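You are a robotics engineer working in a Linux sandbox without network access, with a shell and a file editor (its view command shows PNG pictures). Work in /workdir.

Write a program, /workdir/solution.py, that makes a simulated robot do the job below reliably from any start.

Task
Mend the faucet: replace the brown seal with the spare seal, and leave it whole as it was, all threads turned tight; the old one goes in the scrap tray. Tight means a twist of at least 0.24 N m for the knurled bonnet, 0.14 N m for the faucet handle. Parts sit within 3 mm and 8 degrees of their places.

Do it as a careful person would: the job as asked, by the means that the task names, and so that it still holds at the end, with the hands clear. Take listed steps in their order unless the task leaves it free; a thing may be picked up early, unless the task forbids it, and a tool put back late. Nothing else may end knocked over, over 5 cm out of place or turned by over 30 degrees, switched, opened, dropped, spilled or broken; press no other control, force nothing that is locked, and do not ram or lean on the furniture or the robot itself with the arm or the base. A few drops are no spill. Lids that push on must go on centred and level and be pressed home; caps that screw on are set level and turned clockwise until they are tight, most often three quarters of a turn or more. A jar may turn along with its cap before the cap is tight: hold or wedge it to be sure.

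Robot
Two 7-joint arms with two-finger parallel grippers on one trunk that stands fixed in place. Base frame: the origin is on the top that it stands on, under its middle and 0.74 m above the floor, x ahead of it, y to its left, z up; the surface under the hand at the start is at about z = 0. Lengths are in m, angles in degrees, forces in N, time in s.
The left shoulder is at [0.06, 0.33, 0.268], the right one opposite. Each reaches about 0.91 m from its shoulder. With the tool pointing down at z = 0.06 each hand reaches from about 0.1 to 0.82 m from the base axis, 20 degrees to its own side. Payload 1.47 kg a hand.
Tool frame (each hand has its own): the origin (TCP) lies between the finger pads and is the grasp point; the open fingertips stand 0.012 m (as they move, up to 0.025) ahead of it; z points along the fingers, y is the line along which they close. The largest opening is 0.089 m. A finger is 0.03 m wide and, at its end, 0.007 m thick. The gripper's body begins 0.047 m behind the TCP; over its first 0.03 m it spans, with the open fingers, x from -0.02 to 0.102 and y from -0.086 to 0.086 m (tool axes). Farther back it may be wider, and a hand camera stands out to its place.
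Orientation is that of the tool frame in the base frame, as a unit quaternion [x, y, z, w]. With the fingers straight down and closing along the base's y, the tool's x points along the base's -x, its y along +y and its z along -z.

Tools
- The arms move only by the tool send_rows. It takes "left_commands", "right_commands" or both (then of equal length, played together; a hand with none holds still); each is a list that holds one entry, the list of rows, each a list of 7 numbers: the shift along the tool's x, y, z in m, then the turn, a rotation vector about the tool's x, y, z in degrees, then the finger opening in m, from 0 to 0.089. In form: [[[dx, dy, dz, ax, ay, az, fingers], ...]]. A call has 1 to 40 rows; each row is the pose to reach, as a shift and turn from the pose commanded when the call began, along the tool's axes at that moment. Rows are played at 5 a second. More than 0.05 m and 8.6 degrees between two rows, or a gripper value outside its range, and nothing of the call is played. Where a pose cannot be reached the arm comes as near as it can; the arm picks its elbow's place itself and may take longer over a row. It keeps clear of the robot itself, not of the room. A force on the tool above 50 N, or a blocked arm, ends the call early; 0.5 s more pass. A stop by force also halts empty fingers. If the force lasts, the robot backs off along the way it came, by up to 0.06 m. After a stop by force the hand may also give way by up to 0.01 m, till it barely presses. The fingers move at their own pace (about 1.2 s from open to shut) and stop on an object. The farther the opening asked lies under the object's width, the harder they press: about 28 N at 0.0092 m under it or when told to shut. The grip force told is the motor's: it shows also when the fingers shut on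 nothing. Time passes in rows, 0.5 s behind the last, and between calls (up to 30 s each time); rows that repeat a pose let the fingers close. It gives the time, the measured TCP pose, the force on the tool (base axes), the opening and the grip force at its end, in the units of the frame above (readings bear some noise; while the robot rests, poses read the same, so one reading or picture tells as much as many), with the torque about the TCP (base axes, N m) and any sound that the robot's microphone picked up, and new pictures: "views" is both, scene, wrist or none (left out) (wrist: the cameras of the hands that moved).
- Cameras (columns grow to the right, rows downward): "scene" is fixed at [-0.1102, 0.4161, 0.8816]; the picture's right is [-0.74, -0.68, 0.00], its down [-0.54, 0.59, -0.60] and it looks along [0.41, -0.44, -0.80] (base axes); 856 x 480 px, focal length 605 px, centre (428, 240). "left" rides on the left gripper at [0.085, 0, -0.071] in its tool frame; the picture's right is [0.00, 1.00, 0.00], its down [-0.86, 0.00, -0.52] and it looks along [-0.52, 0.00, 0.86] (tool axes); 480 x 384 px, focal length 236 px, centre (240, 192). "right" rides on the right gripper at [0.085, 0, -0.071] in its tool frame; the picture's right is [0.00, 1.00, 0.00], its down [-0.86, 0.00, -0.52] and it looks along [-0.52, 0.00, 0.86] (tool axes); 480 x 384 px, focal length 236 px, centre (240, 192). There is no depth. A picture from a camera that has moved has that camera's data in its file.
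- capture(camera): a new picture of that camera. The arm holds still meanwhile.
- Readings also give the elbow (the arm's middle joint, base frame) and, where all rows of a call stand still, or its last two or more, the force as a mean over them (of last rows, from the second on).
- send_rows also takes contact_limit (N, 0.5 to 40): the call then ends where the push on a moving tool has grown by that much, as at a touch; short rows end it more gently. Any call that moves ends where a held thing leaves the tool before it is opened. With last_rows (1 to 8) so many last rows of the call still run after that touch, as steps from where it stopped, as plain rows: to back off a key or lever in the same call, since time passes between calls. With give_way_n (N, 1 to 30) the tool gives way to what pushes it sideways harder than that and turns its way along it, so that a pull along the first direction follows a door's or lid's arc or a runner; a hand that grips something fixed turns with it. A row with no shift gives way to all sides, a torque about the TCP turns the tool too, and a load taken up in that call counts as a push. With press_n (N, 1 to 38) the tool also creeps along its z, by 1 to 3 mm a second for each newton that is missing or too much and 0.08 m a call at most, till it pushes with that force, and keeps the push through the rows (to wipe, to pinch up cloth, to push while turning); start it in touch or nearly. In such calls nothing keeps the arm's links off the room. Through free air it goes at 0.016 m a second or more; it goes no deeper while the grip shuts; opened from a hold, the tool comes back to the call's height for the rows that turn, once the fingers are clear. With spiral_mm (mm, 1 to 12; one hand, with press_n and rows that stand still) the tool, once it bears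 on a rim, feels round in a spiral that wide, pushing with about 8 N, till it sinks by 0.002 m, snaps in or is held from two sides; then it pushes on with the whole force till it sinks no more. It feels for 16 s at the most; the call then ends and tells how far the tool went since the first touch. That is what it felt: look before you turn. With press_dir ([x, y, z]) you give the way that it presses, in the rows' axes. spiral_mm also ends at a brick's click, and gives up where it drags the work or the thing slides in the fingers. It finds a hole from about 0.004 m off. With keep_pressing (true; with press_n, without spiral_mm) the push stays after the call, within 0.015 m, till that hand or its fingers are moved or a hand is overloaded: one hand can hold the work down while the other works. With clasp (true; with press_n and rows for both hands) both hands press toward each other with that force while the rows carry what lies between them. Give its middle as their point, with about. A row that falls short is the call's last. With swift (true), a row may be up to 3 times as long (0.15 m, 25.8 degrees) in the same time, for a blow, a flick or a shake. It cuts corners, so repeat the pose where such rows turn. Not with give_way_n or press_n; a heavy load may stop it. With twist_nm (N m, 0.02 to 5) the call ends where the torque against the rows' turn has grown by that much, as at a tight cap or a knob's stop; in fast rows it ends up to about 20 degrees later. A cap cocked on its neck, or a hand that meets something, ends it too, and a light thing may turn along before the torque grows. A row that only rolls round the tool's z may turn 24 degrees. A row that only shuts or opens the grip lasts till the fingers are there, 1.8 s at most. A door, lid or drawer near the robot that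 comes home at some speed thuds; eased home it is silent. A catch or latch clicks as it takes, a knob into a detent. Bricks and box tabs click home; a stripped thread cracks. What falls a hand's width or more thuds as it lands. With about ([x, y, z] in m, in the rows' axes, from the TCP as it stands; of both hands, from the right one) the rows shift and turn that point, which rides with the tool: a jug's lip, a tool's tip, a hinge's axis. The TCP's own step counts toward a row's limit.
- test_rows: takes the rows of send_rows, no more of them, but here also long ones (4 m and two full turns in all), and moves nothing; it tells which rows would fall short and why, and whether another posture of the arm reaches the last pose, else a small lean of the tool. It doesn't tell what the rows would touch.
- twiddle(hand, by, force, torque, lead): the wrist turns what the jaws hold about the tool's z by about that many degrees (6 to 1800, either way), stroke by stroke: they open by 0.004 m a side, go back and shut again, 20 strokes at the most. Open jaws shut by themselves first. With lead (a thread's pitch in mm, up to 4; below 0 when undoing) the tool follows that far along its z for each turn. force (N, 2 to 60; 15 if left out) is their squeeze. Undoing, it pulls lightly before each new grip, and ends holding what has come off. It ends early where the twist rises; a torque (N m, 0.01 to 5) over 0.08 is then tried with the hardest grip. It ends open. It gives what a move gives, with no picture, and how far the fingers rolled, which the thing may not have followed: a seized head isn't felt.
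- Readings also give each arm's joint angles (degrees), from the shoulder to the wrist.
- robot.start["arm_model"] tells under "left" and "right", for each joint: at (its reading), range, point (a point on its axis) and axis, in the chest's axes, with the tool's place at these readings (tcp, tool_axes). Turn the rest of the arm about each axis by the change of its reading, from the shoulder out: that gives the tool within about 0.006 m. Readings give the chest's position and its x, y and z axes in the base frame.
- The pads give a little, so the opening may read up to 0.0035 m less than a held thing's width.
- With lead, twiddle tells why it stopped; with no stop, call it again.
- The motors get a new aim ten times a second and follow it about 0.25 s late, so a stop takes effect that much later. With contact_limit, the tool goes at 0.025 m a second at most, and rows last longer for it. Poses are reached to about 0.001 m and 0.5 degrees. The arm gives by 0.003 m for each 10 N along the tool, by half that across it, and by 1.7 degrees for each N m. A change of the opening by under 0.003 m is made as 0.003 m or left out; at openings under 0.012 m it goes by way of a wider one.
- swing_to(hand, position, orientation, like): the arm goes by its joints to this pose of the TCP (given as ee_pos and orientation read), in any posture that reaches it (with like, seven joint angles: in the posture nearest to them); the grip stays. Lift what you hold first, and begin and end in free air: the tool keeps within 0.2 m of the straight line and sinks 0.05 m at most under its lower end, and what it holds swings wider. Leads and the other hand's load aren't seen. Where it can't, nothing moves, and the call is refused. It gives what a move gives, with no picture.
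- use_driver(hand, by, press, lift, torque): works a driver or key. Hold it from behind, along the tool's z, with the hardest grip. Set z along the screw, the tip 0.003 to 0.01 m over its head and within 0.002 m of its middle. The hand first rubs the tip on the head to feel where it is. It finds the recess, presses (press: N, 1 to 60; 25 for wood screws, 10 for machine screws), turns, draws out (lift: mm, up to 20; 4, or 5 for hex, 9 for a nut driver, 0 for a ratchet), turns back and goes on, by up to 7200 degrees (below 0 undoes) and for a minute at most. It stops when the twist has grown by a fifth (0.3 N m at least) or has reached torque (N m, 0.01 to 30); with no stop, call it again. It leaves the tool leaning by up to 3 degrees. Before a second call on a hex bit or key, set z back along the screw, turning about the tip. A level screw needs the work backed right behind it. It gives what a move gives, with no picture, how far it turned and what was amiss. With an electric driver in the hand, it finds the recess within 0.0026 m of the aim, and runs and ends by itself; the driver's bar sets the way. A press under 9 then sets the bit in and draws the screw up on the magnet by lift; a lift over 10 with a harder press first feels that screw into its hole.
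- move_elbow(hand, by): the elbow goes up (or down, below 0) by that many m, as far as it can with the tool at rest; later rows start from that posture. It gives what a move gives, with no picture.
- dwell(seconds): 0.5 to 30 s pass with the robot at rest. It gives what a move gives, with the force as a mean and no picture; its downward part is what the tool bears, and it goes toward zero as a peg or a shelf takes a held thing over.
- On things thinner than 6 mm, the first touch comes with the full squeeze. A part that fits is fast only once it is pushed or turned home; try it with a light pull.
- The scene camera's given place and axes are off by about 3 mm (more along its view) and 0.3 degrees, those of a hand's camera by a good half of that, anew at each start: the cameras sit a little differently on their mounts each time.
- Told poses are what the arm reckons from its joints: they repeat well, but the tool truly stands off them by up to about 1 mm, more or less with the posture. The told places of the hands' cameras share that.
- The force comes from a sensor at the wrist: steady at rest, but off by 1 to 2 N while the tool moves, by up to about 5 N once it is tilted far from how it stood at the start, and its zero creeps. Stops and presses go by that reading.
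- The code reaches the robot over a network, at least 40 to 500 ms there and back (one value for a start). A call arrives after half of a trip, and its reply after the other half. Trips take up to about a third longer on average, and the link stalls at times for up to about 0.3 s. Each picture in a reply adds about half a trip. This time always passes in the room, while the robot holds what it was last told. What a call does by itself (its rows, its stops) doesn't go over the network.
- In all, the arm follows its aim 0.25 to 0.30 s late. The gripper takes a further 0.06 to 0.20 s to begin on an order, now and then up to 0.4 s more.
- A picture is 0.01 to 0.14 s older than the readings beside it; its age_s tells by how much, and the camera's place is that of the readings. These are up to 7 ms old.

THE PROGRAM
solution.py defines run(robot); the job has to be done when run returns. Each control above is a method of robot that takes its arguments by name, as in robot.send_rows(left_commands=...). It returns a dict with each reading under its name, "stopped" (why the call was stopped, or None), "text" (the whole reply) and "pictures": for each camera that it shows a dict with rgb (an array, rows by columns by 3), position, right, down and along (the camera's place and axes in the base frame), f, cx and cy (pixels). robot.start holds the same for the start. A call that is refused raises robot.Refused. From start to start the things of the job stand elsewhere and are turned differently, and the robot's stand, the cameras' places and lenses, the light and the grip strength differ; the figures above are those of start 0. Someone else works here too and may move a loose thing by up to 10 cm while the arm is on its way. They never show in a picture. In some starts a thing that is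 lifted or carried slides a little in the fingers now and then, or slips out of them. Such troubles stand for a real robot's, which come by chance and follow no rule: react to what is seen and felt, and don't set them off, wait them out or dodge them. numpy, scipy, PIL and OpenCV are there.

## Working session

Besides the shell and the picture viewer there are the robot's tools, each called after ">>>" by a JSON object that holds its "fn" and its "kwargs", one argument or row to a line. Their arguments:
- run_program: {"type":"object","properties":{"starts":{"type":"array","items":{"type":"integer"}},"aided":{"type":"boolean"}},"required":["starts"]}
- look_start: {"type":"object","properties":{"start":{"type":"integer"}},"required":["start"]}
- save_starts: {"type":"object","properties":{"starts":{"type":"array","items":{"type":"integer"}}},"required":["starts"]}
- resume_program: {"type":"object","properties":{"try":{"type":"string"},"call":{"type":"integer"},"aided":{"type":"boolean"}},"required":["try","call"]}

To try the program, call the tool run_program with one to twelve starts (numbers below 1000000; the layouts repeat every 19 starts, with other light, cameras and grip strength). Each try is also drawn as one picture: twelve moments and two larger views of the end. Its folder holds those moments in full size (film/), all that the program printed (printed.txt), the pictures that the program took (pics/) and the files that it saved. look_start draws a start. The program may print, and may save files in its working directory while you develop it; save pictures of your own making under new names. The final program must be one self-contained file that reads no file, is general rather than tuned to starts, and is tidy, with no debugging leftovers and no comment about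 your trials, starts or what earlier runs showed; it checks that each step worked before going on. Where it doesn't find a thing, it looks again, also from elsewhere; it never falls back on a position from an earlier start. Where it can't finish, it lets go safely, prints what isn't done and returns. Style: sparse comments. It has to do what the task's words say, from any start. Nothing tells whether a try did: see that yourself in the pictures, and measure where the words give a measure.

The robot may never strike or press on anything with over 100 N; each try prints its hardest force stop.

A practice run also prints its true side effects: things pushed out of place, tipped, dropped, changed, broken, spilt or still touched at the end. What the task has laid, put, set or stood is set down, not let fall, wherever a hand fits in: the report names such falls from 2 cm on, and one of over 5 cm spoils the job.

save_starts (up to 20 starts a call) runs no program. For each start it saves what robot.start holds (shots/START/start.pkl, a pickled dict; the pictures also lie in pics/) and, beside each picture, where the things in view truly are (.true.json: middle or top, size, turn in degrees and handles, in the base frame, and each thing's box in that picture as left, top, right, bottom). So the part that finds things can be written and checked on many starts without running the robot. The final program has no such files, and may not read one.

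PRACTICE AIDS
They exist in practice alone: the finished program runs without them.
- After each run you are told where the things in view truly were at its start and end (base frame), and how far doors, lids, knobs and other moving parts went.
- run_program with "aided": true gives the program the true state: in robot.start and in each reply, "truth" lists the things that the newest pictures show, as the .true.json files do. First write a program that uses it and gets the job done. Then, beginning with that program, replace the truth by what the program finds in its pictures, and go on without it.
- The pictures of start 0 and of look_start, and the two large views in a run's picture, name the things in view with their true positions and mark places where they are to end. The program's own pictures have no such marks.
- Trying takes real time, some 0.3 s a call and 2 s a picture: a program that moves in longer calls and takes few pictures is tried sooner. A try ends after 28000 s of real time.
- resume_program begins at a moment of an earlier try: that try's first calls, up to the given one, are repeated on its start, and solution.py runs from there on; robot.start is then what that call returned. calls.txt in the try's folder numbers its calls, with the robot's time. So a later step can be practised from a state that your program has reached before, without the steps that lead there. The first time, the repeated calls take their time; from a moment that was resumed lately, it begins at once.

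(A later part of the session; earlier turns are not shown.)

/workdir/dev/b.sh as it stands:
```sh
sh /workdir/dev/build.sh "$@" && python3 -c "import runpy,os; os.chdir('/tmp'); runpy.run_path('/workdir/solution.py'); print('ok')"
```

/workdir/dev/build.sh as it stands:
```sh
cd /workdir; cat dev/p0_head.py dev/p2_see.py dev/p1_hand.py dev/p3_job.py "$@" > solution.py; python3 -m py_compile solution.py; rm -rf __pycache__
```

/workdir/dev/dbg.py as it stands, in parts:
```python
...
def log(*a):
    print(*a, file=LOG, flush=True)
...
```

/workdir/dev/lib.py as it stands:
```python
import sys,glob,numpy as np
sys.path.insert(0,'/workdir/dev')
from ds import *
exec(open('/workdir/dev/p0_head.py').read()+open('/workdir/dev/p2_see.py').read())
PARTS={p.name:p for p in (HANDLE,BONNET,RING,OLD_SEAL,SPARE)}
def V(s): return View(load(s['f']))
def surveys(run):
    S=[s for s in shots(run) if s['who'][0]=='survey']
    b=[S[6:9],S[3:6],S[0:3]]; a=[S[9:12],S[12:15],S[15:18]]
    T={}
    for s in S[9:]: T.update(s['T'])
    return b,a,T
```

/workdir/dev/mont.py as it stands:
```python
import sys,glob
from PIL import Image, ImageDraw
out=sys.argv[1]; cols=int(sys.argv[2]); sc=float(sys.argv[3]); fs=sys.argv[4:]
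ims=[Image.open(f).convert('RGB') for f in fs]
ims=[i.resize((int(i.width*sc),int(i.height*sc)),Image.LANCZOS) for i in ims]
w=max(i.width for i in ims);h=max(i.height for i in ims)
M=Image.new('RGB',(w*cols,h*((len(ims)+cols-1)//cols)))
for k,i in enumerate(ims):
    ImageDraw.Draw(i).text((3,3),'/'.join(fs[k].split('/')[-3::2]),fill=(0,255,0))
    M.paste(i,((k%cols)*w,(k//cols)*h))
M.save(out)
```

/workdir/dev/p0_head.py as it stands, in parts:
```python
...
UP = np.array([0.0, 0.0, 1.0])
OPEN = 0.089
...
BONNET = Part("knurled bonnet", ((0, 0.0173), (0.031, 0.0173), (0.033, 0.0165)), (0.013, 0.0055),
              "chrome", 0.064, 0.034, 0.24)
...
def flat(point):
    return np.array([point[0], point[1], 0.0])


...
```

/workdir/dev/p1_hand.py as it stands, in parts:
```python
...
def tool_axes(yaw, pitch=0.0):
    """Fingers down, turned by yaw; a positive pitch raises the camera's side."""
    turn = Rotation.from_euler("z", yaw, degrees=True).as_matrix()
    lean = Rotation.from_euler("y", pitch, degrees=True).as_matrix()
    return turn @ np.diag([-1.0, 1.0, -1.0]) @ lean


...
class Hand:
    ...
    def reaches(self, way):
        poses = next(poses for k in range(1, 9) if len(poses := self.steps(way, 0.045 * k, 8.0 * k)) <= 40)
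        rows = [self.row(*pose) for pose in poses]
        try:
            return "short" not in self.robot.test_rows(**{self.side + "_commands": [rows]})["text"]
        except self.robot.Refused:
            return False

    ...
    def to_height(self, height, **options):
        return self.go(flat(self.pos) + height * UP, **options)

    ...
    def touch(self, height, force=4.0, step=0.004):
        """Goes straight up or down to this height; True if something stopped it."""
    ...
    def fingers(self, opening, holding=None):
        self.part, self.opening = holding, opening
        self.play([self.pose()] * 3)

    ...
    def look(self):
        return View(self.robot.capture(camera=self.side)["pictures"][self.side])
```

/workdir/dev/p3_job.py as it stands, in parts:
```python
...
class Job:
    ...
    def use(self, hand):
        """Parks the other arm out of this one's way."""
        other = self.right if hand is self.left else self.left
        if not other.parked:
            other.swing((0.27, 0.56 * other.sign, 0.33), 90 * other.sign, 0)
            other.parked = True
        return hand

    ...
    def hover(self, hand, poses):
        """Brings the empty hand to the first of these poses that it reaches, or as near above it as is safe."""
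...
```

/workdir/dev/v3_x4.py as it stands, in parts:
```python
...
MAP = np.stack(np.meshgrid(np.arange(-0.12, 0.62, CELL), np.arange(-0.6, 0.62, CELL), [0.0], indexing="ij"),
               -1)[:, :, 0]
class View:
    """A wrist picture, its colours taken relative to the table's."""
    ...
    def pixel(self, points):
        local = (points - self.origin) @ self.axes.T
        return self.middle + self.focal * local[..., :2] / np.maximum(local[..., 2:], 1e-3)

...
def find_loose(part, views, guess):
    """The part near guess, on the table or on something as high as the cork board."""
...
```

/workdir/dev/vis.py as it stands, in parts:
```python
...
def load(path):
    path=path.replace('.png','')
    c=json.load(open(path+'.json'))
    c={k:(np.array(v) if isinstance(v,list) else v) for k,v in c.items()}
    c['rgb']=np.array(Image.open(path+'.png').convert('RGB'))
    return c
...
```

View /workdir/runs/038_start300/film.png

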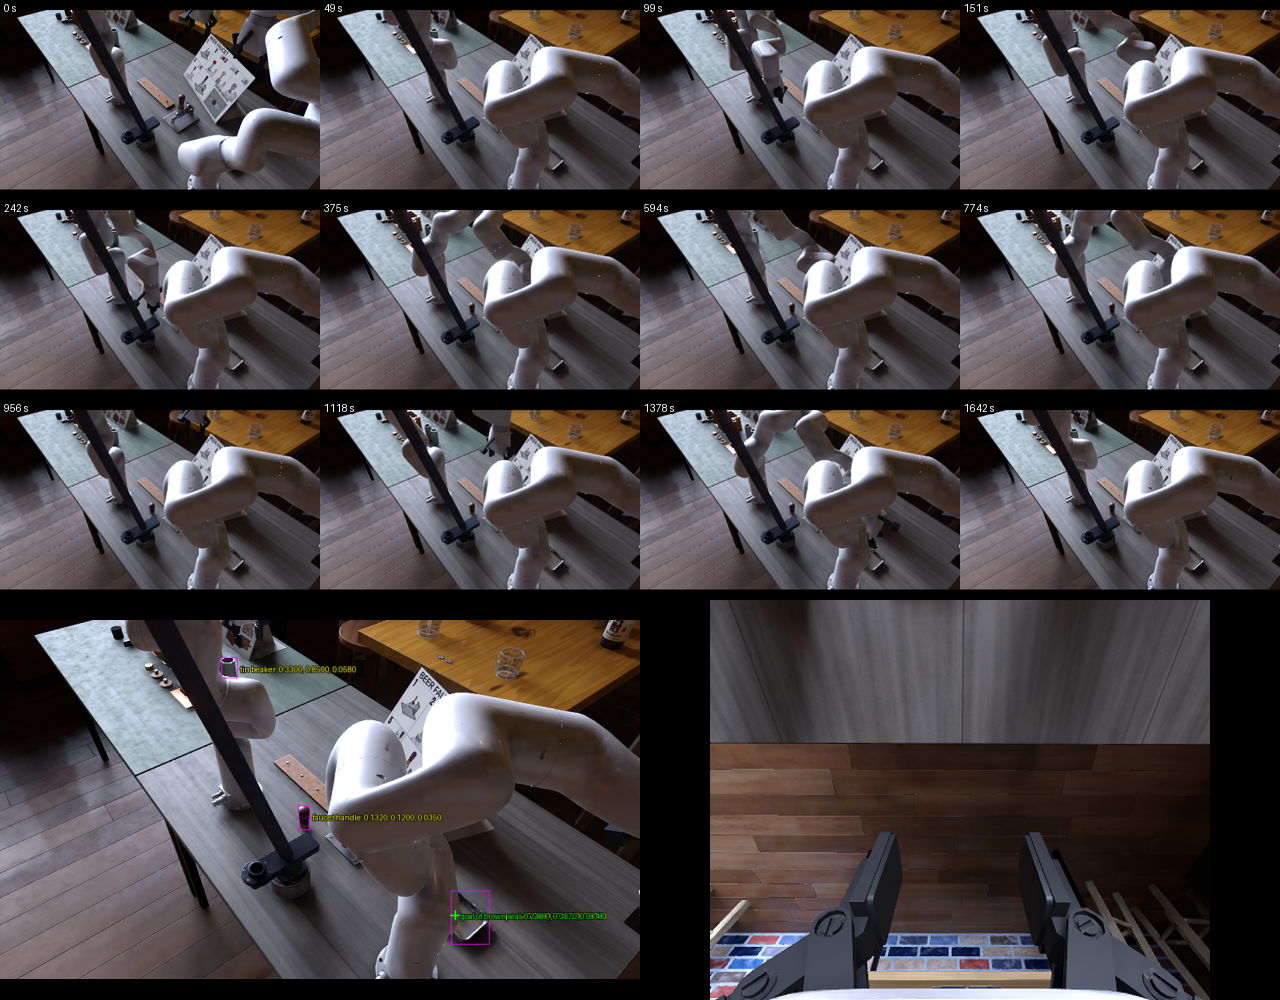

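```bash
cd /workdir && cat dev/sh.sh; sh dev/sh.sh runs/038_start300 575 600 170; echo ....; sh dev/sh.sh runs/038_start300 795 910 150 | cut -c1-190 | awk 'NR<45 || NR%6==0' | head -90
```

```text
awk -v a=$2 -v b=$3 '/^[0-9]/{t=$1} t>=a && t<=b' runs/$1/log.txt | sed -e 's/_sab_play<//; s/, /,/g; s/the force on the tool changed by a/STOP/; s/ F\[[^]]*\] t[^ ]*//' | grep -v "== inspect [a-z]\|# likely" | cut -c1-${4:-170}
....awk: fatal: cannot open file `runs/runs/038_start300/log.txt' for reading: No such file or directory
awk: fatal: cannot open file `runs/runs/038_start300/log.txt' for reading: No such file or directory
```

```bash
cd /workdir && awk '/^[0-9]/{t=$1} t>=578 && t<=600' runs/038_start300/log.txt | cut -c1-170; echo ....; sh dev/sh.sh 038_start300 795 880 190 | head -70
```

```text
578.4 l fingers<descend<feel_part [220.3, -5.1, 108.6] y0 w38.5 F[0.0, -0.1, 0.5] t0.0 
579.6 l descend<feel_part<mount [220.3, -4.9, 106.6] y0 w38.5 F[-0.1, 0.1, 0.2] t0.0 
582.8 l to_height<touch<descend [219.9, -5.0, 157.5] y0 w38.5 F[0.1, 0.1, 0.1] t-0.01 
584.7 l fingers<descend<feel_part [219.8, -5.1, 157.4] y-0 w14.3 F[0.2, 0.1, 0.2] t-0.01 
585.9 l descend<feel_part<mount [219.8, -5.1, 157.4] y-0 w14.3 F[0.2, 0.1, 0.2] t-0.01 
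589.0 l to_height<touch<descend [220.1, -5.3, 116.9] y-0 w14.3 F[0.1, -0.4, 0.4] t0.0 the force on the tool changed by a
593.7 l to_height<touch<feel_part [219.3, -5.5, 110.3] y-0 w14.3 F[-1.2, 0.6, 1.7] t-0.02 the force on the tool passed its l
595.0 l to_height<feel_part<mount [219.5, -5.5, 113.1] y-0 w14.3 F[0.1, 0.0, 0.1] t-0.01 
== feel_part -> 0.1
== put_on -> None
== put_on white pressure ring
== take white pressure ring
== inspect white pressure ring
596.8 l to_height<swing<hover [220.3, -5.5, 279.7] y-0 w59.8 F[0.4, 0.6, -0.2] t-0.01 
598.7 l swing<hover<inspect [280.0, 100.8, 300.0] y-0 w59.8 F[0.0, 0.1, 0.4] t-0.01 
....
806.0 l shift<make_ready<take [235.6,-175.2,109.9] y60 w54.9 
811.0 l to_height<touch<seize [235.3,-175.3,22.2] y60 w54.9 STOP
812.2 l to_height<seize<shift [235.5,-174.9,24.1] y60 w54.9 
814.3 l fingers<grip<seize [235.8,-175.8,24.8] y60 w34.7 
815.7 l to_height<touch<seize [235.8,-175.1,32.2] y60 w34.7 
823.1 l set_down<shift<make_ready [234.4,-197.4,119.0] y-90 w34.7 
829.2 l to_height<touch<set_down [234.4,-198.2,24.7] y-90 w34.7 STOP
831.2 l fingers<set_down<shift [234.4,-198.1,24.6] y-90 w50.4 
833.8 l set_down<shift<make_ready [234.2,-197.9,64.5] y-90 w50.4 
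== shift -> None
842.3 l hover<inspect<find [234.7,-198.6,140.1] y90 w60.5 
  # find_loose knurled bonnet 0.71 [236.1,-198.6,16.5] ax[0.0,0.0,1.0] lv0.0 n1 0.9s
== inspect -> 0.71 [236.1,-198.6,16.5] ax[0.0,0.0,1.0] lv0.0
846.2 l hover<take<mount [234.6,-198.1,110.0] y90 w54.2 
850.3 l to_height<touch<take [234.5,-198.3,34.1] y90 w54.2 
852.5 l fingers<grip<take [234.5,-198.4,34.3] y90 w34.7 
854.4 l fingers<take<mount [234.4,-198.4,34.3] y90 w50.4 
856.4 l roll_to<take<mount [234.4,-198.4,34.1] y-0 w50.4 
858.6 l fingers<grip<take [234.4,-198.4,34.3] y-0 w34.7 
== take -> [-0.06  0.04 17.8 ]
860.4 l line_up<mount<put_on [234.7,-197.9,183.0] y-0 w34.7 SHORT ,approached as far as the arm can: row 4 (row 4: the arm would meet t[33.4,24.8,45.1,100.1,-19.5,63.2,-95.3]
861.6 l to_height<touch<mount [234.6,-197.9,182.7] y-0 w34.7 
863.9 l set_down<put_away<mount [221.4,-156.3,118.9] y-0 w34.7 
869.5 l to_height<touch<set_down [222.0,-156.7,34.3] y-0 w34.7 STOP
871.6 l fingers<set_down<put_away [222.0,-156.7,34.3] y-0 w50.4 
874.1 l set_down<put_away<mount [221.9,-156.0,73.9] y-0 w50.4 
== take knurled bonnet
876.3 l to_height<swing<hover [222.4,-155.8,279.1] y-0 w60.5 
878.5 l swing<hover<inspect [280.0,100.3,299.9] y-0 w60.5 
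```

```bash
cd /workdir && sh dev/sh.sh 038_start300 895 1110 150 | grep -v "^== take\|fingers<take" | head -70; grep "# likely" runs/038_start300/log.txt | cut -c1-200; cat dev/pk.py; python3 dev/pk.py 038_start300 1035 1320
```

```text
898.8 l roll_to<take<mount [222.8,-157.1,34.2] y-0 w50.4 
901.0 l fingers<grip<take [222.6,-157.0,34.1] y-0 w34.7 
903.1 l line_up<mount<put_on [221.9,-81.1,190.3] y-0 w0.0 the held thing left the tool; the heard: thud
904.7 l fingers<back_off<lost [222.1,-80.9,190.1] y-0 w50.0 
905.9 l to_height<back_off<lost [222.1,-80.9,190.1] y-0 w50.0 
== feel_part knurled bonnet
908.1 l hover<descend<feel_part [219.4,-4.0,181.3] y-0 w50.0 
909.6 l fingers<descend<feel_part [219.5,-4.6,181.4] y-0 w50.0 
910.8 l descend<feel_part<lost [219.5,-4.6,181.4] y-0 w50.0 
912.0 l to_height<touch<descend [219.5,-4.6,181.4] y-0 w50.0 
914.1 l fingers<descend<feel_part [219.5,-4.6,181.4] y-0 w15.0 
915.3 l descend<feel_part<lost [219.5,-4.6,181.4] y-0 w15.0 
919.2 l to_height<touch<descend [219.9,-5.3,118.1] y-0 w15.0 STOP
920.4 l to_height<feel_part<lost [219.4,-4.5,121.7] y-0 w15.0 
== feel_part -> None
922.7 l hover<inspect<find [220.9,-81.6,140.3] y0 w60.5 
  # find_loose knurled bonnet 0.23 [239.0,-80.7,16.5] ax[-0.0,-0.0,-1.0] lv0.0 n1 1.0s
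928.6 l hover<inspect<find [220.9,-80.8,139.7] y90 w60.5 
  # find_loose knurled bonnet 0.21 [222.0,-83.6,17.3] ax[1.0,-0.05,0.0] lv0.0 n2 2.0s
937.7 l hover<inspect<find [221.3,-80.9,140.2] y-90 w60.5 
  # find_loose knurled bonnet 0.18 [221.3,-85.3,17.3] ax[1.0,0.0,0.0] lv0.0 n3 2.8s
== inspect -> None
943.4 l fingers<survey<candidates [221.2,-80.9,140.1] y-90 w88.9 
945.4 l to_height<swing<survey [221.5,-80.5,280.4] y-90 w88.9 
953.0 l swing<survey<candidates [420.4,350.6,379.8] y0 w88.9 
956.3 l swing<survey<candidates [419.8,150.7,379.9] y0 w88.9 
958.8 l swing<survey<candidates [419.4,-50.0,379.9] y-0 w88.9 
962.1 l swing<survey<candidates [369.8,-79.6,389.7] y-0 w88.9 
965.4 l swing<survey<candidates [370.1,79.3,390.3] y-0 w88.9 
968.8 l swing<survey<candidates [370.1,269.3,389.4] y-0 w88.9 
972.7 l swing<use<survey [270.6,559.3,329.7] y90 w88.9 
976.7 r swing<survey<candidates [369.8,-400.1,390.1] y-0 w88.9 
979.7 r swing<survey<candidates [370.1,-221.6,390.4] y-0 w88.9 
983.6 r swing<survey<candidates [369.6,-0.4,390.3] y-0 w88.9 
987.1 r swing<use<hover [269.4,-560.8,329.8] y-90 w88.9 
994.1 l hover<inspect<find [226.0,-224.9,140.1] y-45 w59.8 
  # find_loose knurled bonnet 0.69 [224.4,-204.3,17.3] ax[-0.05,-1.0,0.0] lv0.0 n1 1.0s
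998.0 l to_height<swing<hover [225.5,-225.4,179.8] y-45 w59.8 SHORT ,approached as far as the arm can: row 2 (row 2: the arm would meet t[-62.7,-36.0,
1001.6 l swing<hover<inspect [280.2,100.0,299.5] y-0 w59.8 
1006.6 l hover<inspect<find [225.3,-225.3,139.7] y90 w59.8 
  # find_loose knurled bonnet 0.59 [224.9,-203.5,17.3] ax[0.0,1.0,0.0] lv0.0 n2 2.2s
1013.8 l hover<inspect<find [225.6,-225.1,140.1] y-180 w59.8 
  # find_loose knurled bonnet 0.63 [224.9,-203.0,17.3] ax[0.0,1.0,0.0] lv0.0 n3 3.3s
== inspect -> 0.63 [224.9,-203.0,17.3] ax[0.0,1.0,0.0] lv0.0
== shift knurled bonnet
1022.7 l shift<make_ready<take [224.8,-204.0,109.6] y90 w54.9 
1027.7 l to_height<touch<seize [224.9,-203.9,22.2] y90 w54.9 STOP
1028.8 l to_height<seize<shift [224.9,-203.7,24.0] y90 w54.9 
1031.3 l fingers<grip<seize [224.3,-204.1,24.7] y90 w34.3 
1032.7 l to_height<touch<seize [225.2,-204.0,31.8] y90 w34.3 
1035.8 l set_down<shift<make_ready [271.3,-46.6,148.5] y129 w0.0 the held thing left the tool; the heard: thud
1037.3 l fingers<back_off<shift [271.6,-46.3,148.4] y129 w49.7 
1038.5 l to_height<back_off<shift [271.0,-45.8,160.5] y129 w49.7 
== shift -> None
1044.1 l hover<inspect<find [270.7,-45.1,139.8] y0 w59.5 
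  # find_loose knurled bonnet 0.35 [277.8,-19.4,16.5] ax[-0.0,-0.0,-1.0] lv0.0 n1 0.9s
1050.2 l hover<inspect<find [271.1,-45.2,140.2] y90 w59.8 
  # find_loose knurled bonnet 0.28 [281.5,-50.4,17.3] ax[-0.1,-0.99,0.0] lv0.0 n2 2.1s
1059.6 l hover<inspect<find [271.3,-45.1,139.8] y-90 w59.8 
  # find_loose knurled bonnet 0.32 [282.1,-18.7,16.5] ax[0.0,0.0,1.0] lv0.0 n3 2.9s
== inspect -> None
1065.1 l fingers<survey<candidates [271.3,-45.1,139.8] y-90 w88.9 
1066.9 l to_height<swing<survey [270.5,-44.4,280.3] y-90 w88.9 
1074.5 l swing<survey<candidates [420.0,349.9,379.6] y-0 w88.9 
1077.7 l swing<survey<candidates [420.3,150.5,380.1] y-0 w88.9 
1080.1 l swing<survey<candidates [420.0,-50.3,380.1] y-0 w88.9 
1082.5 l swing<survey<candidates [370.4,-79.9,390.4] y-0 w88.9 
1085.8 l swing<survey<candidates [370.2,79.4,389.9] y-0 w88.9 
1089.2 l swing<survey<candidates [370.5,269.1,389.4] y0 w88.9 
1093.9 l swing<use<survey [269.4,560.1,329.8] y90 w88.9 
  # likely_places spare seal[[0.036, 0.126]] 0.1s
  # likely_places knurled bonnet[[0.132, 0.12], [0.045, 0.12], [0.237, -0.198], [0.249, -0.303], [0.207, 0.003], [0.141, -0.255]] 0.2s
  # likely_places knurled bonnet[[0.132, 0.12], [0.225, -0.225], [0.045, 0.123], [0.249, -0.303], [0.21, 0.0], [0.141, -0.27]] 0.2s
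  # likely_places knurled bonnet[[0.132, 0.12], [0.045, 0.123], [0.3, -0.129], [0.249, -0.303], [0.21, 0.0], [0.144, -0.255]] 0.2s
  # likely_places knurled bonnet[[0.132, 0.12], [0.045, 0.12], [0.3, -0.126], [0.249, -0.303], [0.207, 0.0], [0.171, -0.21]] 0.2s
import sys,glob
def pics(run):
    d='runs/'+run
    T=[float(l.split()[1]) for l in open(d+'/calls.txt') if 'capture' in l]
    F=sorted((f for f in glob.glob(d+'/pics/*.png') if not f.split('/')[-1].startswith('000')),key=lambda f:int(f.split('/')[-1].split('_')[0]))
    return list(zip(T,F))
if __name__=='__main__':
    print(' '.join(f for t,f in pics(sys.argv[1]) if float(sys.argv[2])<=t<=float(sys.argv[3])))
runs/038_start300/pics/560_left.png runs/038_start300/pics/563_left.png runs/038_start300/pics/567_left.png runs/038_start300/pics/571_left.png runs/038_start300/pics/573_left.png runs/038_start300/pics/575_left.png runs/038_start300/pics/577_left.png runs/038_start300/pics/579_left.png runs/038_start300/pics/581_left.png runs/038_start300/pics/584_right.png runs/038_start300/pics/586_right.png runs/038_start300/pics/588_right.png runs/038_start300/pics/610_left.png runs/038_start300/pics/613_left.png runs/038_start300/pics/616_left.png runs/038_start300/pics/621_left.png runs/038_start300/pics/624_left.png runs/038_start300/pics/627_left.png runs/038_start300/pics/630_left.png runs/038_start300/pics/634_left.png runs/038_start300/pics/637_left.png runs/038_start300/pics/693_right.png runs/038_start300/pics/714_left.png runs/038_start300/pics/716_left.png runs/038_start300/pics/718_left.png runs/038_start300/pics/720_left.png runs/038_start300/pics/722_left.png runs/038_start300/pics/724_left.png runs/038_start300/pics/728_right.png runs/038_start300/pics/730_right.png runs/038_start300/pics/732_right.png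 runs/038_start300/pics/741_left.png runs/038_start300/pics/747_left.png runs/038_start300/pics/750_left.png
```

```bash
cd /workdir && sh dev/sh.sh 038_start300 1110 1195 130 | grep -v "swing<survey" | head -30; P=runs/038_start300/pics; python3 dev/mont.py pics/a.png 3 0.9 $P/575_left.png $P/577_left.png $P/586_right.png $P/621_left.png $P/624_left.png $P/627_left.png
```

```text
1117.8 l swing<hover<inspect [279.7,99.6,299.9] y-0 w88.9 
1122.7 l hover<inspect<find [45.2,123.5,139.7] y-90 w59.8 
  # find_loose knurled bonnet 0.15 [12.0,89.0,16.5] ax[-0.0,-0.0,-1.0] lv0.0 n1 0.9s
1128.5 l hover<inspect<find [45.1,123.0,139.9] y0 w59.8 
  # find_loose knurled bonnet 0.16 [91.3,99.2,27.3] ax[-0.16,-0.99,0.0] lv0.01 n2 1.8s
1136.2 l hover<inspect<find [44.8,123.0,140.5] y135 w59.8 
  # find_loose knurled bonnet 0.08 [12.1,92.2,16.5] ax[-0.0,-0.0,-1.0] lv0.0 n3 2.4s
== inspect -> None
1141.0 l to_height<swing<hover [44.9,123.6,280.5] y135 w59.8 
1145.2 l swing<hover<inspect [280.3,99.8,300.1] y-0 w59.8 
1148.5 l hover<inspect<find [299.6,-129.2,139.9] y0 w59.8 
  # find_loose knurled bonnet 0.53 [296.3,-95.8,17.3] ax[0.16,-0.99,0.0] lv0.0 n1 0.9s
1154.2 l hover<inspect<find [300.2,-129.0,139.8] y90 w59.8 
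  # find_loose knurled bonnet 0.46 [297.2,-96.4,17.3] ax[-0.16,0.99,0.0] lv0.0 n2 1.9s
1163.2 l hover<inspect<find [300.0,-128.7,139.9] y-90 w59.8 
  # find_loose knurled bonnet 0.41 [303.6,-94.7,27.3] ax[-0.05,1.0,0.0] lv0.01 n3 2.6s
== inspect -> None
1175.1 l hover<inspect<find [210.0,0.1,154.9] y-0 w59.8 
  # find_loose knurled bonnet 0.47 [218.3,-6.4,16.5] ax[0.0,0.0,1.0] lv0.0 n1 0.8s
1180.7 l hover<inspect<find [210.1,-0.4,155.0] y90 w59.8 
  # find_loose knurled bonnet 0.32 [226.0,30.0,16.5] ax[0.0,0.0,1.0] lv0.0 n2 1.9s
1189.8 l hover<inspect<find [210.0,-0.1,155.0] y-90 w59.8 
  # find_loose knurled bonnet 0.32 [175.8,-4.3,26.5] ax[0.0,0.0,1.0] lv0.01 n3 2.8s
== inspect -> None
```

View /workdir/pics/a.png

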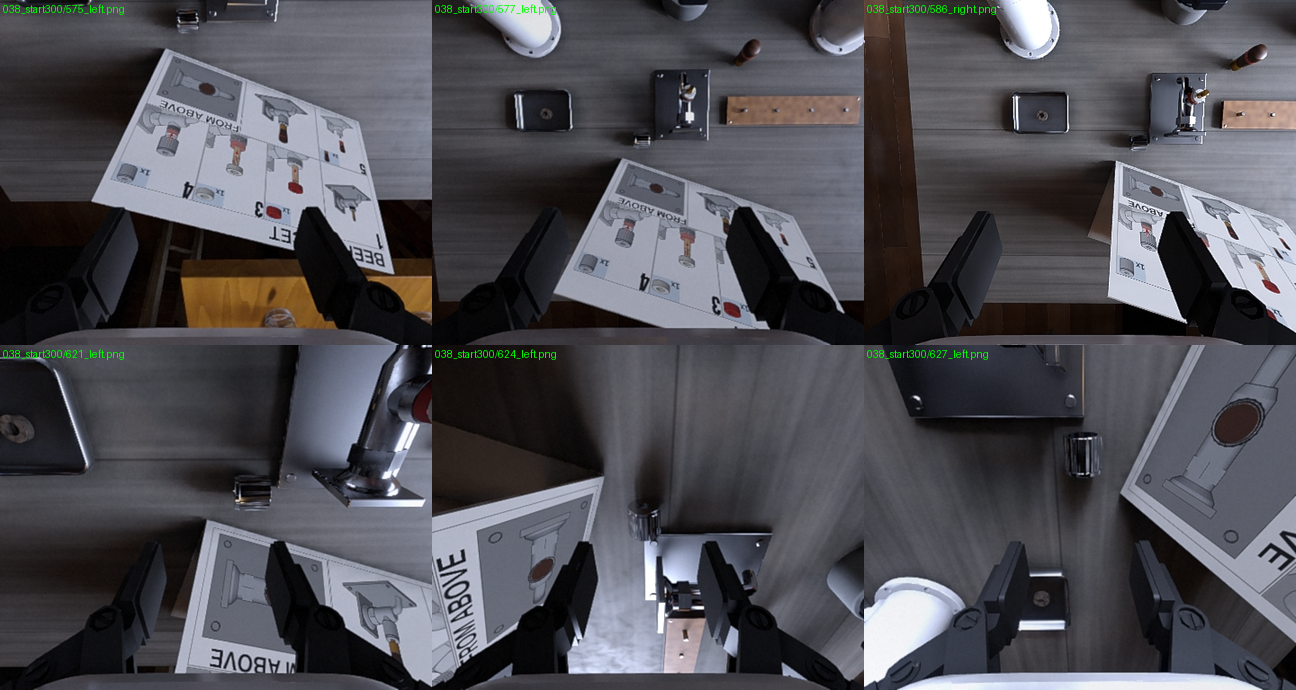

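```bash
cd /workdir && cat > /tmp/t1.py <<'EOF'
import sys; sys.path.insert(0,'/workdir/dev')
from lib import *
P='runs/038_start300/pics/'
vs=[View(load(P+f'{k}_left.png')) for k in (621,624,627)]
_s=lambda o:o and f"{o.score:.2f} {np.round(o.centre*1000,1).tolist()} ax{np.round(o.axis,2).tolist()} lv{o.level}"
for v in ([vs[0]],[vs[1]],[vs[2]],vs): print(_s(find_loose(BONNET,v,np.array([.3,-.095,0]))))
EOF
python3 /tmp/t1.py; sh dev/sh.sh 038_start309 975 1135 130 | grep -v "hover<\|# find\|== shift\|swing" | head -60; python3 dev/pk.py 038_start309 955 1000
```

```text
0.56 [296.4, -94.7, 17.3] ax[-0.1, 0.99, 0.0] lv0.0
0.41 [296.0, -122.3, 16.5] ax[0.0, 0.0, 1.0] lv0.0
0.59 [304.4, -94.4, 17.3] ax[0.05, -1.0, 0.0] lv0.0
0.51 [304.6, -94.2, 17.3] ax[-0.05, 1.0, 0.0] lv0.0
== inspect -> 0.81 [258.4,-85.7,14.0] ax[0.0,0.0,1.0] lv0.01
982.6 l shift<make_ready<take [258.4,-85.9,115.6] y-30 w42.8 
984.4 l to_height<touch<seize [258.2,-85.2,98.9] y-30 w42.8 STOP
985.4 l to_height<seize<shift [258.1,-85.1,100.9] y-30 w42.8 
986.8 l fingers<seize<shift [258.2,-85.1,100.8] y-30 w42.8 
989.4 l to_height<seize<shift [258.2,-85.7,146.8] y-30 w42.8 
== inspect -> 0.70 [258.8,-85.4,14.0] ax[0.0,0.0,1.0] lv0.01
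1004.3 l shift<make_ready<take [254.5,-92.2,155.1] y60 w42.8 
1008.6 l to_height<touch<seize [254.1,-93.1,79.4] y60 w42.8 STOP
1009.6 l to_height<seize<shift [254.6,-91.9,81.2] y60 w42.8 
1011.0 l fingers<seize<shift [254.6,-92.3,81.5] y60 w42.8 
1014.4 l to_height<seize<shift [254.6,-92.8,147.3] y60 w42.8 
== inspect -> 0.70 [258.7,-85.5,14.0] ax[0.0,0.0,1.0] lv0.01
1033.0 l shift<make_ready<take [258.4,-88.1,155.2] y-90 w42.8 
1036.3 l to_height<touch<seize [258.9,-88.6,101.9] y-90 w42.8 STOP
1037.3 l to_height<seize<shift [259.2,-88.4,104.1] y-90 w42.8 
1038.7 l fingers<seize<shift [259.1,-88.4,104.0] y-90 w42.8 
1041.3 l to_height<seize<shift [258.6,-88.3,149.2] y-90 w42.8 
== inspect -> 0.70 [258.5,-85.6,14.0] ax[0.0,0.0,1.0] lv0.01
1066.2 l shift<make_ready<take [260.4,-87.4,120.1] y-30 w42.8 
1068.3 l to_height<touch<seize [260.5,-86.9,97.4] y-30 w42.8 STOP
1069.3 l to_height<seize<shift [260.7,-87.1,99.0] y-30 w42.8 
1070.7 l fingers<seize<shift [260.7,-87.2,99.0] y-30 w42.8 
1073.6 l to_height<seize<shift [260.3,-87.1,149.8] y-30 w42.8 
== inspect -> 0.69 [258.6,-85.5,14.0] ax[0.0,0.0,1.0] lv0.01
1089.6 l shift<make_ready<take [258.7,-85.7,154.5] y15 w42.8 
1093.6 l to_height<touch<seize [258.0,-86.2,85.5] y15 w43.2 STOP
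1094.6 l to_height<seize<shift [258.6,-85.3,87.2] y15 w42.8 
1096.0 l fingers<seize<shift [258.5,-85.4,87.2] y15 w42.8 
1099.1 l to_height<seize<shift [258.9,-85.9,146.7] y15 w42.8 
== inspect -> 0.69 [258.6,-85.4,14.0] ax[0.0,0.0,1.0] lv0.01
1117.9 l shift<make_ready<take [259.3,-87.6,119.8] y-60 w42.8 
1119.9 l to_height<touch<seize [259.3,-88.1,100.0] y-60 w42.8 STOP
1120.9 l to_height<seize<shift [259.9,-88.3,102.4] y-60 w42.8 
1122.3 l fingers<seize<shift [259.7,-88.3,102.2] y-60 w42.8 
1125.0 l to_height<seize<shift [259.7,-87.6,149.6] y-60 w42.8 
== inspect -> 0.72 [258.9,-85.8,14.0] ax[0.0,0.0,1.0] lv0.01
runs/038_start309/pics/539_left.png runs/038_start309/pics/542_left.png runs/038_start309/pics/546_left.png runs/038_start309/pics/557_left.png runs/038_start309/pics/560_left.png
```

```bash
cd /workdir && P=runs/038_start309/pics; python3 dev/mont.py pics/a.png 3 0.95 $P/539_left.png $P/542_left.png $P/546_left.png $(python3 dev/pk.py 038_start309 905 930 | cut -d' ' -f4-6); ls; ls shots | head -3; python3 - <<'EOF'
import json,glob
f=sorted(glob.glob('/workdir/shots/*/pics/*left*.true.json'))[0]
for t in json.load(open(f)) if isinstance(json.load(open(f)),list) else json.load(open(f)).get('things'): print(t)
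EOF
```

```text
dev
pics
runs
shots
solution.py
start0
0
1
10
{'name': 'spare seal', 'centre': [0.264, 0.3, 0.015], 'size': [0.023, 0.023, 0.009], 'yaw': -166.0, 'tilt': 0, 'foot_top_z': [0.01, 0.019], 'box': [301, 48, 317, 65]}
{'name': 'knurled bonnet', 'centre': [0.27, 0.045, 0.08], 'size': [0.035, 0.035, 0.033], 'yaw': -90.0, 'tilt': 0, 'foot_top_z': [0.064, 0.097], 'box': [111, 47, 146, 78]}
{'name': 'faucet handle', 'centre': [0.27, 0.045, 0.14], 'size': [0.031, 0.031, 0.07], 'yaw': -90.0, 'tilt': 0, 'foot_top_z': [0.105, 0.175], 'box': [77, 49, 130, 83]}
{'name': 'scrap', 'top': [0.29, -0.255, 0.004], 'size': [0.114, 0.084], 'yaw': -90.0}
{'name': 'faucet leaflet', 'centre': [0.512, 0.123, 0.133], 'size': [0.42, 0.193, 0.265], 'yaw': -77.0, 'tilt': 0, 'foot_top_z': [0.0, 0.265], 'box': [58, 125, 342, 336]}
{'name': 'scrap tray', 'centre': [0.29, -0.255, 0.01], 'size': [0.12, 0.09, 0.02], 'yaw': -90.0, 'tilt': 0, 'foot_top_z': [0.0, 0.02], 'box': [0, 66, 14, 105]}
```

View /workdir/pics/a.png

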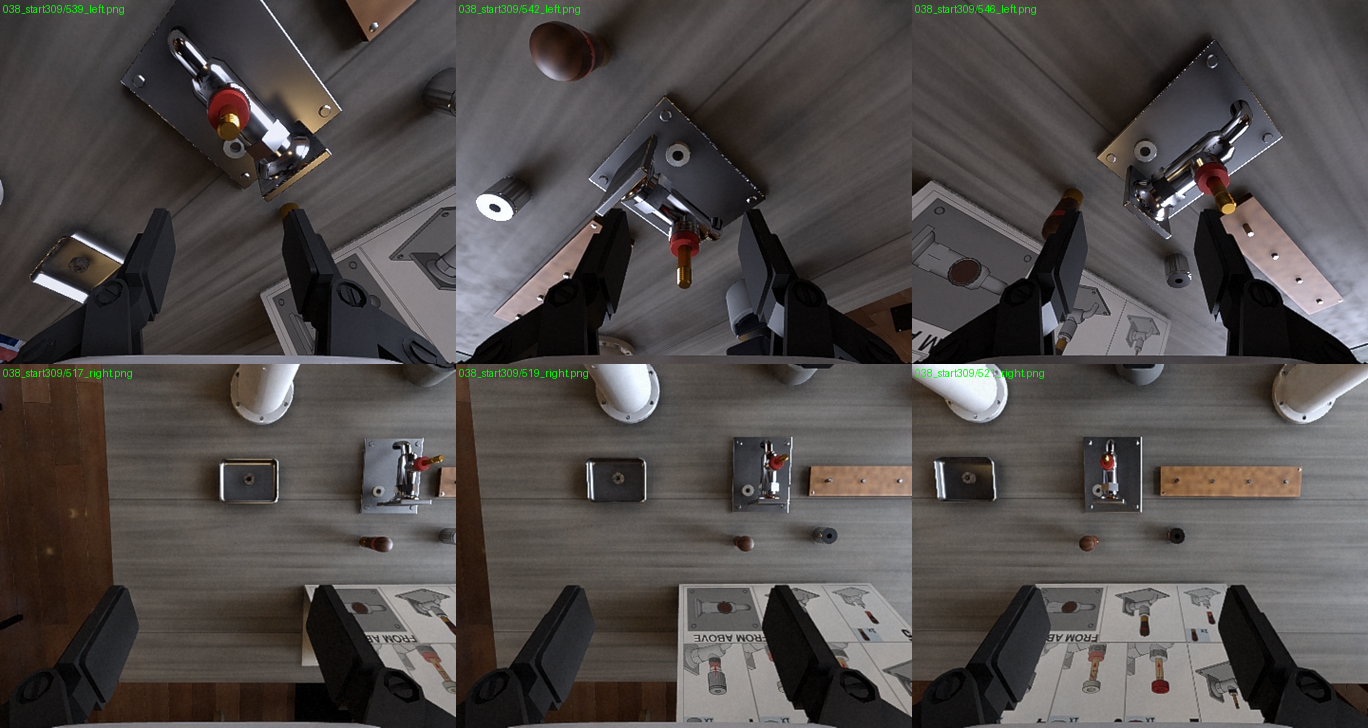

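```bash
cd /workdir && grep -h -B1 "left the tool" runs/03[0-8]*/log.txt | grep -v "^--" | cut -c1-120 | sed 's/F\[.*//' | paste - - | cut -c1-190 | head -30; cat > dev/x5.py <<'EOF'

def run(robot):
    job=Job(robot)
    T={t["name"]:t for t in robot.start["truth"]}
    job.faucet=flat(T["faucet handle"]["centre"]); job.relief=np.zeros(MAP.shape[:2])
    job.places={}
    for hand in (job.left,job.right):
        job.use(hand); hand.fingers(OPEN)
        for yaw,pitch,d,z in ((90,45,.11,.07),(90,62,.12,.035),(90,72,.12,.035),(120,55,.12,.05),(60,55,.12,.05)):
            yaw*=hand.sign
            f=flat(tool_axes(yaw)[:,0])
            pose=(job.faucet+[.015,0,0]-d*f+z*UP,yaw,pitch)
            ok=job.hover(hand,[pose]) and hand.reaches([pose])
            log("== view",yaw,pitch,ok)
            if ok:
                hand.touch(z); hand.look(); hand.to_height(.15)
EOF
sh dev/b.sh dev/dbg.py dev/x5.py
```

```text
248.5 l to_height<touch<lift_off [269.8, -5.0, 158.4] y0 w34.8 	250.4 l lower<set_down<take_off [133.6, -118.2, 131.4] y-0 w0.0 
292.3 l fingers<grip<seize [98.8, -52.5, 28.5] y120 w34.8 	295.4 l lower<shift<make_ready [118.5, -80.6, 230.3] y104 w0.0 
421.0 l to_height<touch<push_on [269.6, -105.2, 141.5] y0 w19.6 	423.1 l to_height<push_on<mount [269.9, -104.9, 139.8] y0 w20.9 
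96.8 l to_height<touch<seize [336.5, 157.4, 33.9] y-75 w15.4 	104.4 l set_down<shift<make_ready [347.6, 92.6, 76.6] y34 w0.0 
154.8 l to_height<touch<seize [389.4, 20.9, 34.2] y-30 w15.4 	158.0 l set_down<shift<make_ready [270.5, -197.2, 133.0] y-0 w0.0 
568.7 l to_height<touch<push_on [270.2, -55.2, 141.2] y-0 w20.0 	571.0 l to_height<push_on<mount [270.6, -55.3, 139.3] y-0 w20.0 
321.3 r wring<lift_off [271.2, -104.9, 152.2] y0 w22.8 	324.3 r drop [275.1, -177.3, 165.5] y-86 w0.0 
99.2 l _sab_play<to_height<touch [375.2, 142.4, 37.4] y-105 w16.8 	103.4 l _sab_play<set_down<shift [272.5, 133.2, 171.1] y144 w0.0 
== take -> [-0.02  0.08 19.8 ]	1384.8 l _sab_play<line_up<mount [307.4, -21.5, 225.8] y-0 w0.0 
744.7 l _sab_play<to_height<touch [270.2, -55.3, 141.4] y-0 w19.6 	746.8 l _sab_play<to_height<push_on [270.6, -55.5, 139.3] y-0 w20.7 
== take -> [-1.00e-02  4.00e-02  2.17e+01]	1042.1 l _sab_play<line_up<mount [281.0, 61.5, 166.4] y-0 w0.0 
288.2 l _sab_play<to_height<touch [270.2, 44.7, 176.5] y-0 w34.8 	290.3 l _sab_play<set_down<put_away [360.6, -97.0, 129.9] y-0 w0.0 
563.6 r _sab_play<wring<lift_off [269.6, 45.3, 124.5] y-45 w22.8 	569.0 r _sab_play<wring<lift_off [270.0, 45.8, 142.9] y-1 w0.0 
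1054.5 l _sab_play<to_height<touch [270.7, 45.0, 141.3] y-0 w19.6 	1056.3 l _sab_play<to_height<push_on [270.9, 44.7, 139.6] y-0 w19.6 
1127.5 l _sab_play<to_height<touch [270.3, 44.9, 140.4] y0 w19.6 	1129.1 l _sab_play<to_height<push_on [270.2, 44.6, 139.4] y0 w20.4 
== take -> [ 0.1   0.19 23.9 ]	1253.0 l _sab_play<line_up<mount [366.4, -192.0, 165.1] y-0 w0.0 
== take -> [ 0.56 -0.07 17.6 ]	903.1 l line_up<mount<put_on [221.9, -81.1, 190.3] y-0 w0.0 
1032.7 l to_height<touch<seize [225.2, -204.0, 31.8] y90 w34.3 	1035.8 l set_down<shift<make_ready [271.3, -46.6, 148.5] y129 w0.0 
206.5 l set_down<put_away<take_off [294.0, -204.1, 139.4] y-0 w30.5 	208.9 l to_height<touch<set_down [294.0, -204.6, 105.3] y0 w0.0 
437.9 l to_height<touch<lift_off [219.7, -55.4, 176.3] y0 w34.8 	440.4 l set_down<put_away<take_off [251.3, -203.8, 121.0] y0 w0.0 
== take -> [-1.0e-02 -9.0e-02  2.2e+01]	880.0 l line_up<mount<put_on [219.8, -54.0, 161.2] y-0 w0.0 
== take -> [ 0.33  0.03 17.4 ]	544.0 l line_up<mount<put_on [206.2, -90.1, 189.6] y-0 w0.0 
ok
```

>>> {"fn": "run_program", "kwargs": {
  "starts": [0,306,303],
  "aided": true
}}

```text
start 0: the program ran to its end; ended at 99 s after 69 calls; force stops 0; side effects: none; picture: runs/039_start0/film.png
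truly, at the start (base frame, m): spare seal middle [0.264, 0.3, 0.015], turned -166.0 degrees; knurled bonnet middle [0.27, 0.045, 0.08], turned -90.0 degrees; faucet handle middle [0.27, 0.045, 0.14], turned -90.0 degrees; scrap top [0.29, -0.255, 0.004], turned -90.0 degrees; faucet leaflet middle [0.512, 0.123, 0.133], turned -77.0 degrees; scrap tray middle [0.29, -0.255, 0.01], turned -90.0 degrees
truly, at the end (base frame, m): spare seal middle [0.264, 0.3, 0.015], turned -166.0 degrees; knurled bonnet middle [0.27, 0.045, 0.08], turned -90.0 degrees; faucet handle middle [0.27, 0.045, 0.14], turned -90.0 degrees; scrap top [0.29, -0.255, 0.004], turned -90.0 degrees; scrap tray middle [0.29, -0.255, 0.01], turned -90.0 degrees; faucet leaflet middle [0.516, 0.123, 0.133], turned -78.0 degrees

start 306: the program ran to its end; ended at 70 s after 49 calls; force stops 0; side effects: none; picture: runs/039_start306/film.png
truly, at the start (base frame, m): spare seal middle [0.401, 0.34, 0.005], turned -166.0 degrees; knurled bonnet middle [0.17, 0.045, 0.08], turned -90.0 degrees; faucet handle middle [0.17, 0.045, 0.14], turned -90.0 degrees; scrap top [0.19, -0.255, 0.004], turned -90.0 degrees; faucet leaflet middle [0.501, 0.091, 0.133], turned -96.0 degrees; silver coin middle [0.78, 0.315, 0.191], turned 32.0 degrees; silver coin middle [0.78, 0.35, 0.191], turned 109.0 degrees
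truly, at the end (base frame, m): spare seal middle [0.401, 0.34, 0.005], turned -166.0 degrees; knurled bonnet middle [0.17, 0.045, 0.08], turned -90.0 degrees; faucet handle middle [0.17, 0.045, 0.14], turned -90.0 degrees; scrap tray middle [0.19, -0.255, 0.01], turned -90.0 degrees; faucet leaflet middle [0.501, 0.091, 0.133], turned -96.0 degrees

start 303: the program ran to its end; ended at 101 s after 65 calls; force stops 0; side effects: none; picture: runs/039_start303/film.png
truly, at the start (base frame, m): knurled bonnet middle [0.27, -0.105, 0.08], turned -90.0 degrees; faucet handle middle [0.27, -0.105, 0.14], turned -90.0 degrees; scrap top [0.29, -0.405, 0.004], turned -90.0 degrees; faucet leaflet middle [0.55, 0.028, 0.133], turned -77.0 degrees; scrap tray middle [0.29, -0.405, 0.01], turned -90.0 degrees
truly, at the end (base frame, m): spare seal middle [0.095, 0.205, 0.005], turned -105.0 degrees; knurled bonnet middle [0.27, -0.105, 0.08], turned -90.0 degrees; faucet handle middle [0.27, -0.105, 0.14], turned -90.0 degrees; scrap top [0.29, -0.405, 0.004], turned -90.0 degrees; scrap tray middle [0.29, -0.405, 0.01], turned -90.0 degrees; faucet leaflet middle [0.55, 0.028, 0.133], turned -77.0 degrees
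```

```bash
cd /workdir && for r in 0 306 303; do echo $r $(grep "== view" runs/039_start$r/log.txt | cut -c9- | tr '\n' ';'); done; python3 dev/mont.py pics/a.png 4 0.8 $(ls runs/039_start0/pics/*.png | grep -v /000_); python3 dev/ov.py runs/039*
```

```text
0 90 45 True;90 62 True;90 72 True;120 55 False;60 55 True;-90 45 True;-90 62 True;-90 72 True;-120 55 False;-60 55 True;
306 90 45 False;90 62 False;90 72 False;120 55 False;60 55 True;-90 45 True;-90 62 False;-90 72 False;-120 55 False;-60 55 True;
303 90 45 True;90 62 True;90 72 True;120 55 True;60 55 True;-90 45 True;-90 62 True;-90 72 True;-120 55 False;-60 55 True;
start0 98 51:SHORT@to_height<touch 
start303 101 41:SHORT@to_height 
start306 69  
```

View /workdir/pics/a.png

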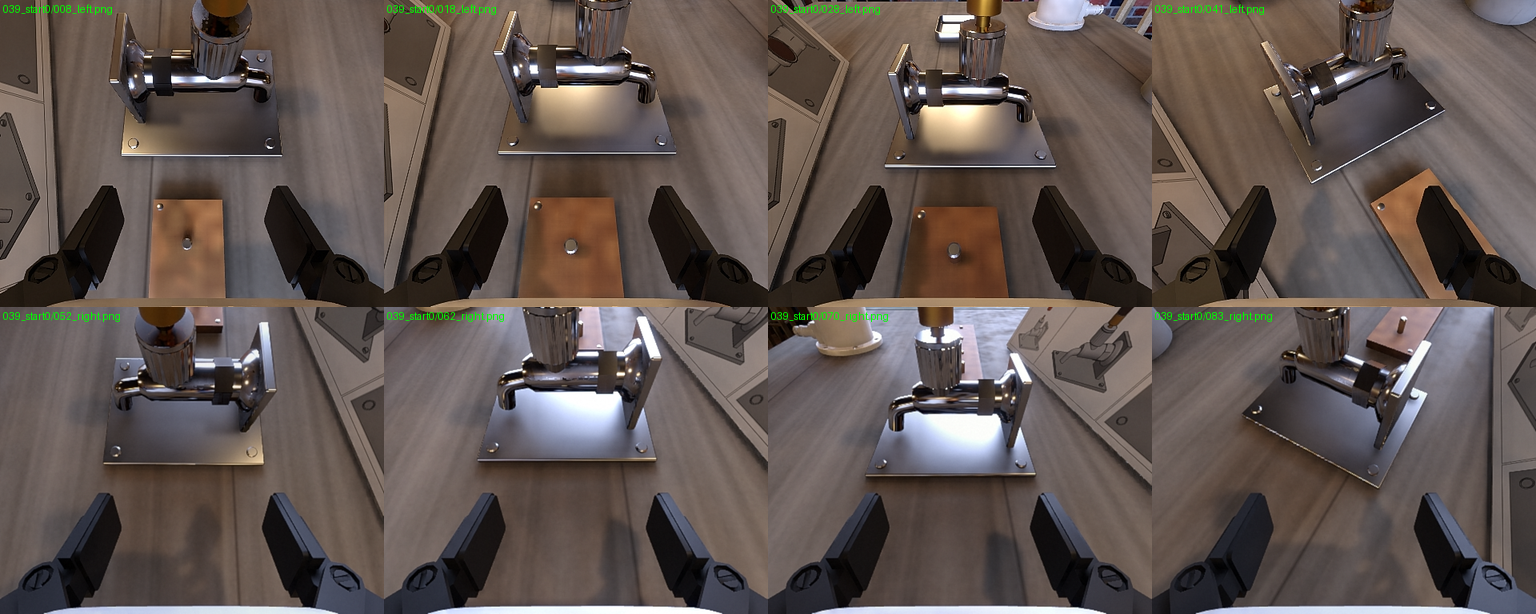

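```bash
cd /workdir && cat > /tmp/t2.py <<'EOF'
import sys; sys.path.insert(0,'/workdir/dev')
from lib import *
from PIL import Image,ImageDraw
F=np.array([.27,.045,0]); P='runs/039_start0/pics/'
def ortho(f,plane,off):
    c=load(P+f); v=View(c); s=3500
    a=np.arange(-.08,.10,1/s); b=np.arange(.125,-.005,-1/s) if plane=='y' else np.arange(.065,-.065,-1/s)
    A,B=np.meshgrid(a,b)
    pts=F+(np.dstack([A,0*A+off,B]) if plane=='y' else np.dstack([A,B,0*A+off]))
    g=v.pixel(pts).astype(np.float32); im=Image.fromarray(cv2.remap(c['rgb'],g,None,cv2.INTER_CUBIC)); d=ImageDraw.Draw(im)
    for x in np.arange(-.08,.1,.02):
        u=(x+.08)*s; d.line([u,0,u,im.size[1]],fill=(0,160,0)); d.text((u+2,0),f'{x*1000:.0f}',fill=(255,255,0))
    for z in np.arange(-.06,.125,.02):
        u=(b[0]-z)*s; d.line([0,u,im.size[0],u],fill=(0,160,0)); d.text((0,u),f'{z*1000:.0f}',fill=(255,255,0))
    return im
ims=[ortho('028_left.png','y',0),ortho('070_right.png','y',0),ortho('028_left.png','z',.006),ortho('070_right.png','y',-.03)]
M=Image.new('RGB',(1264,914))
for k,im in enumerate(ims): M.paste(im,(k%2*632,k//2*457))
M.save('pics/a.png')
EOF
python3 /tmp/t2.py
```

```text
(no output)
```

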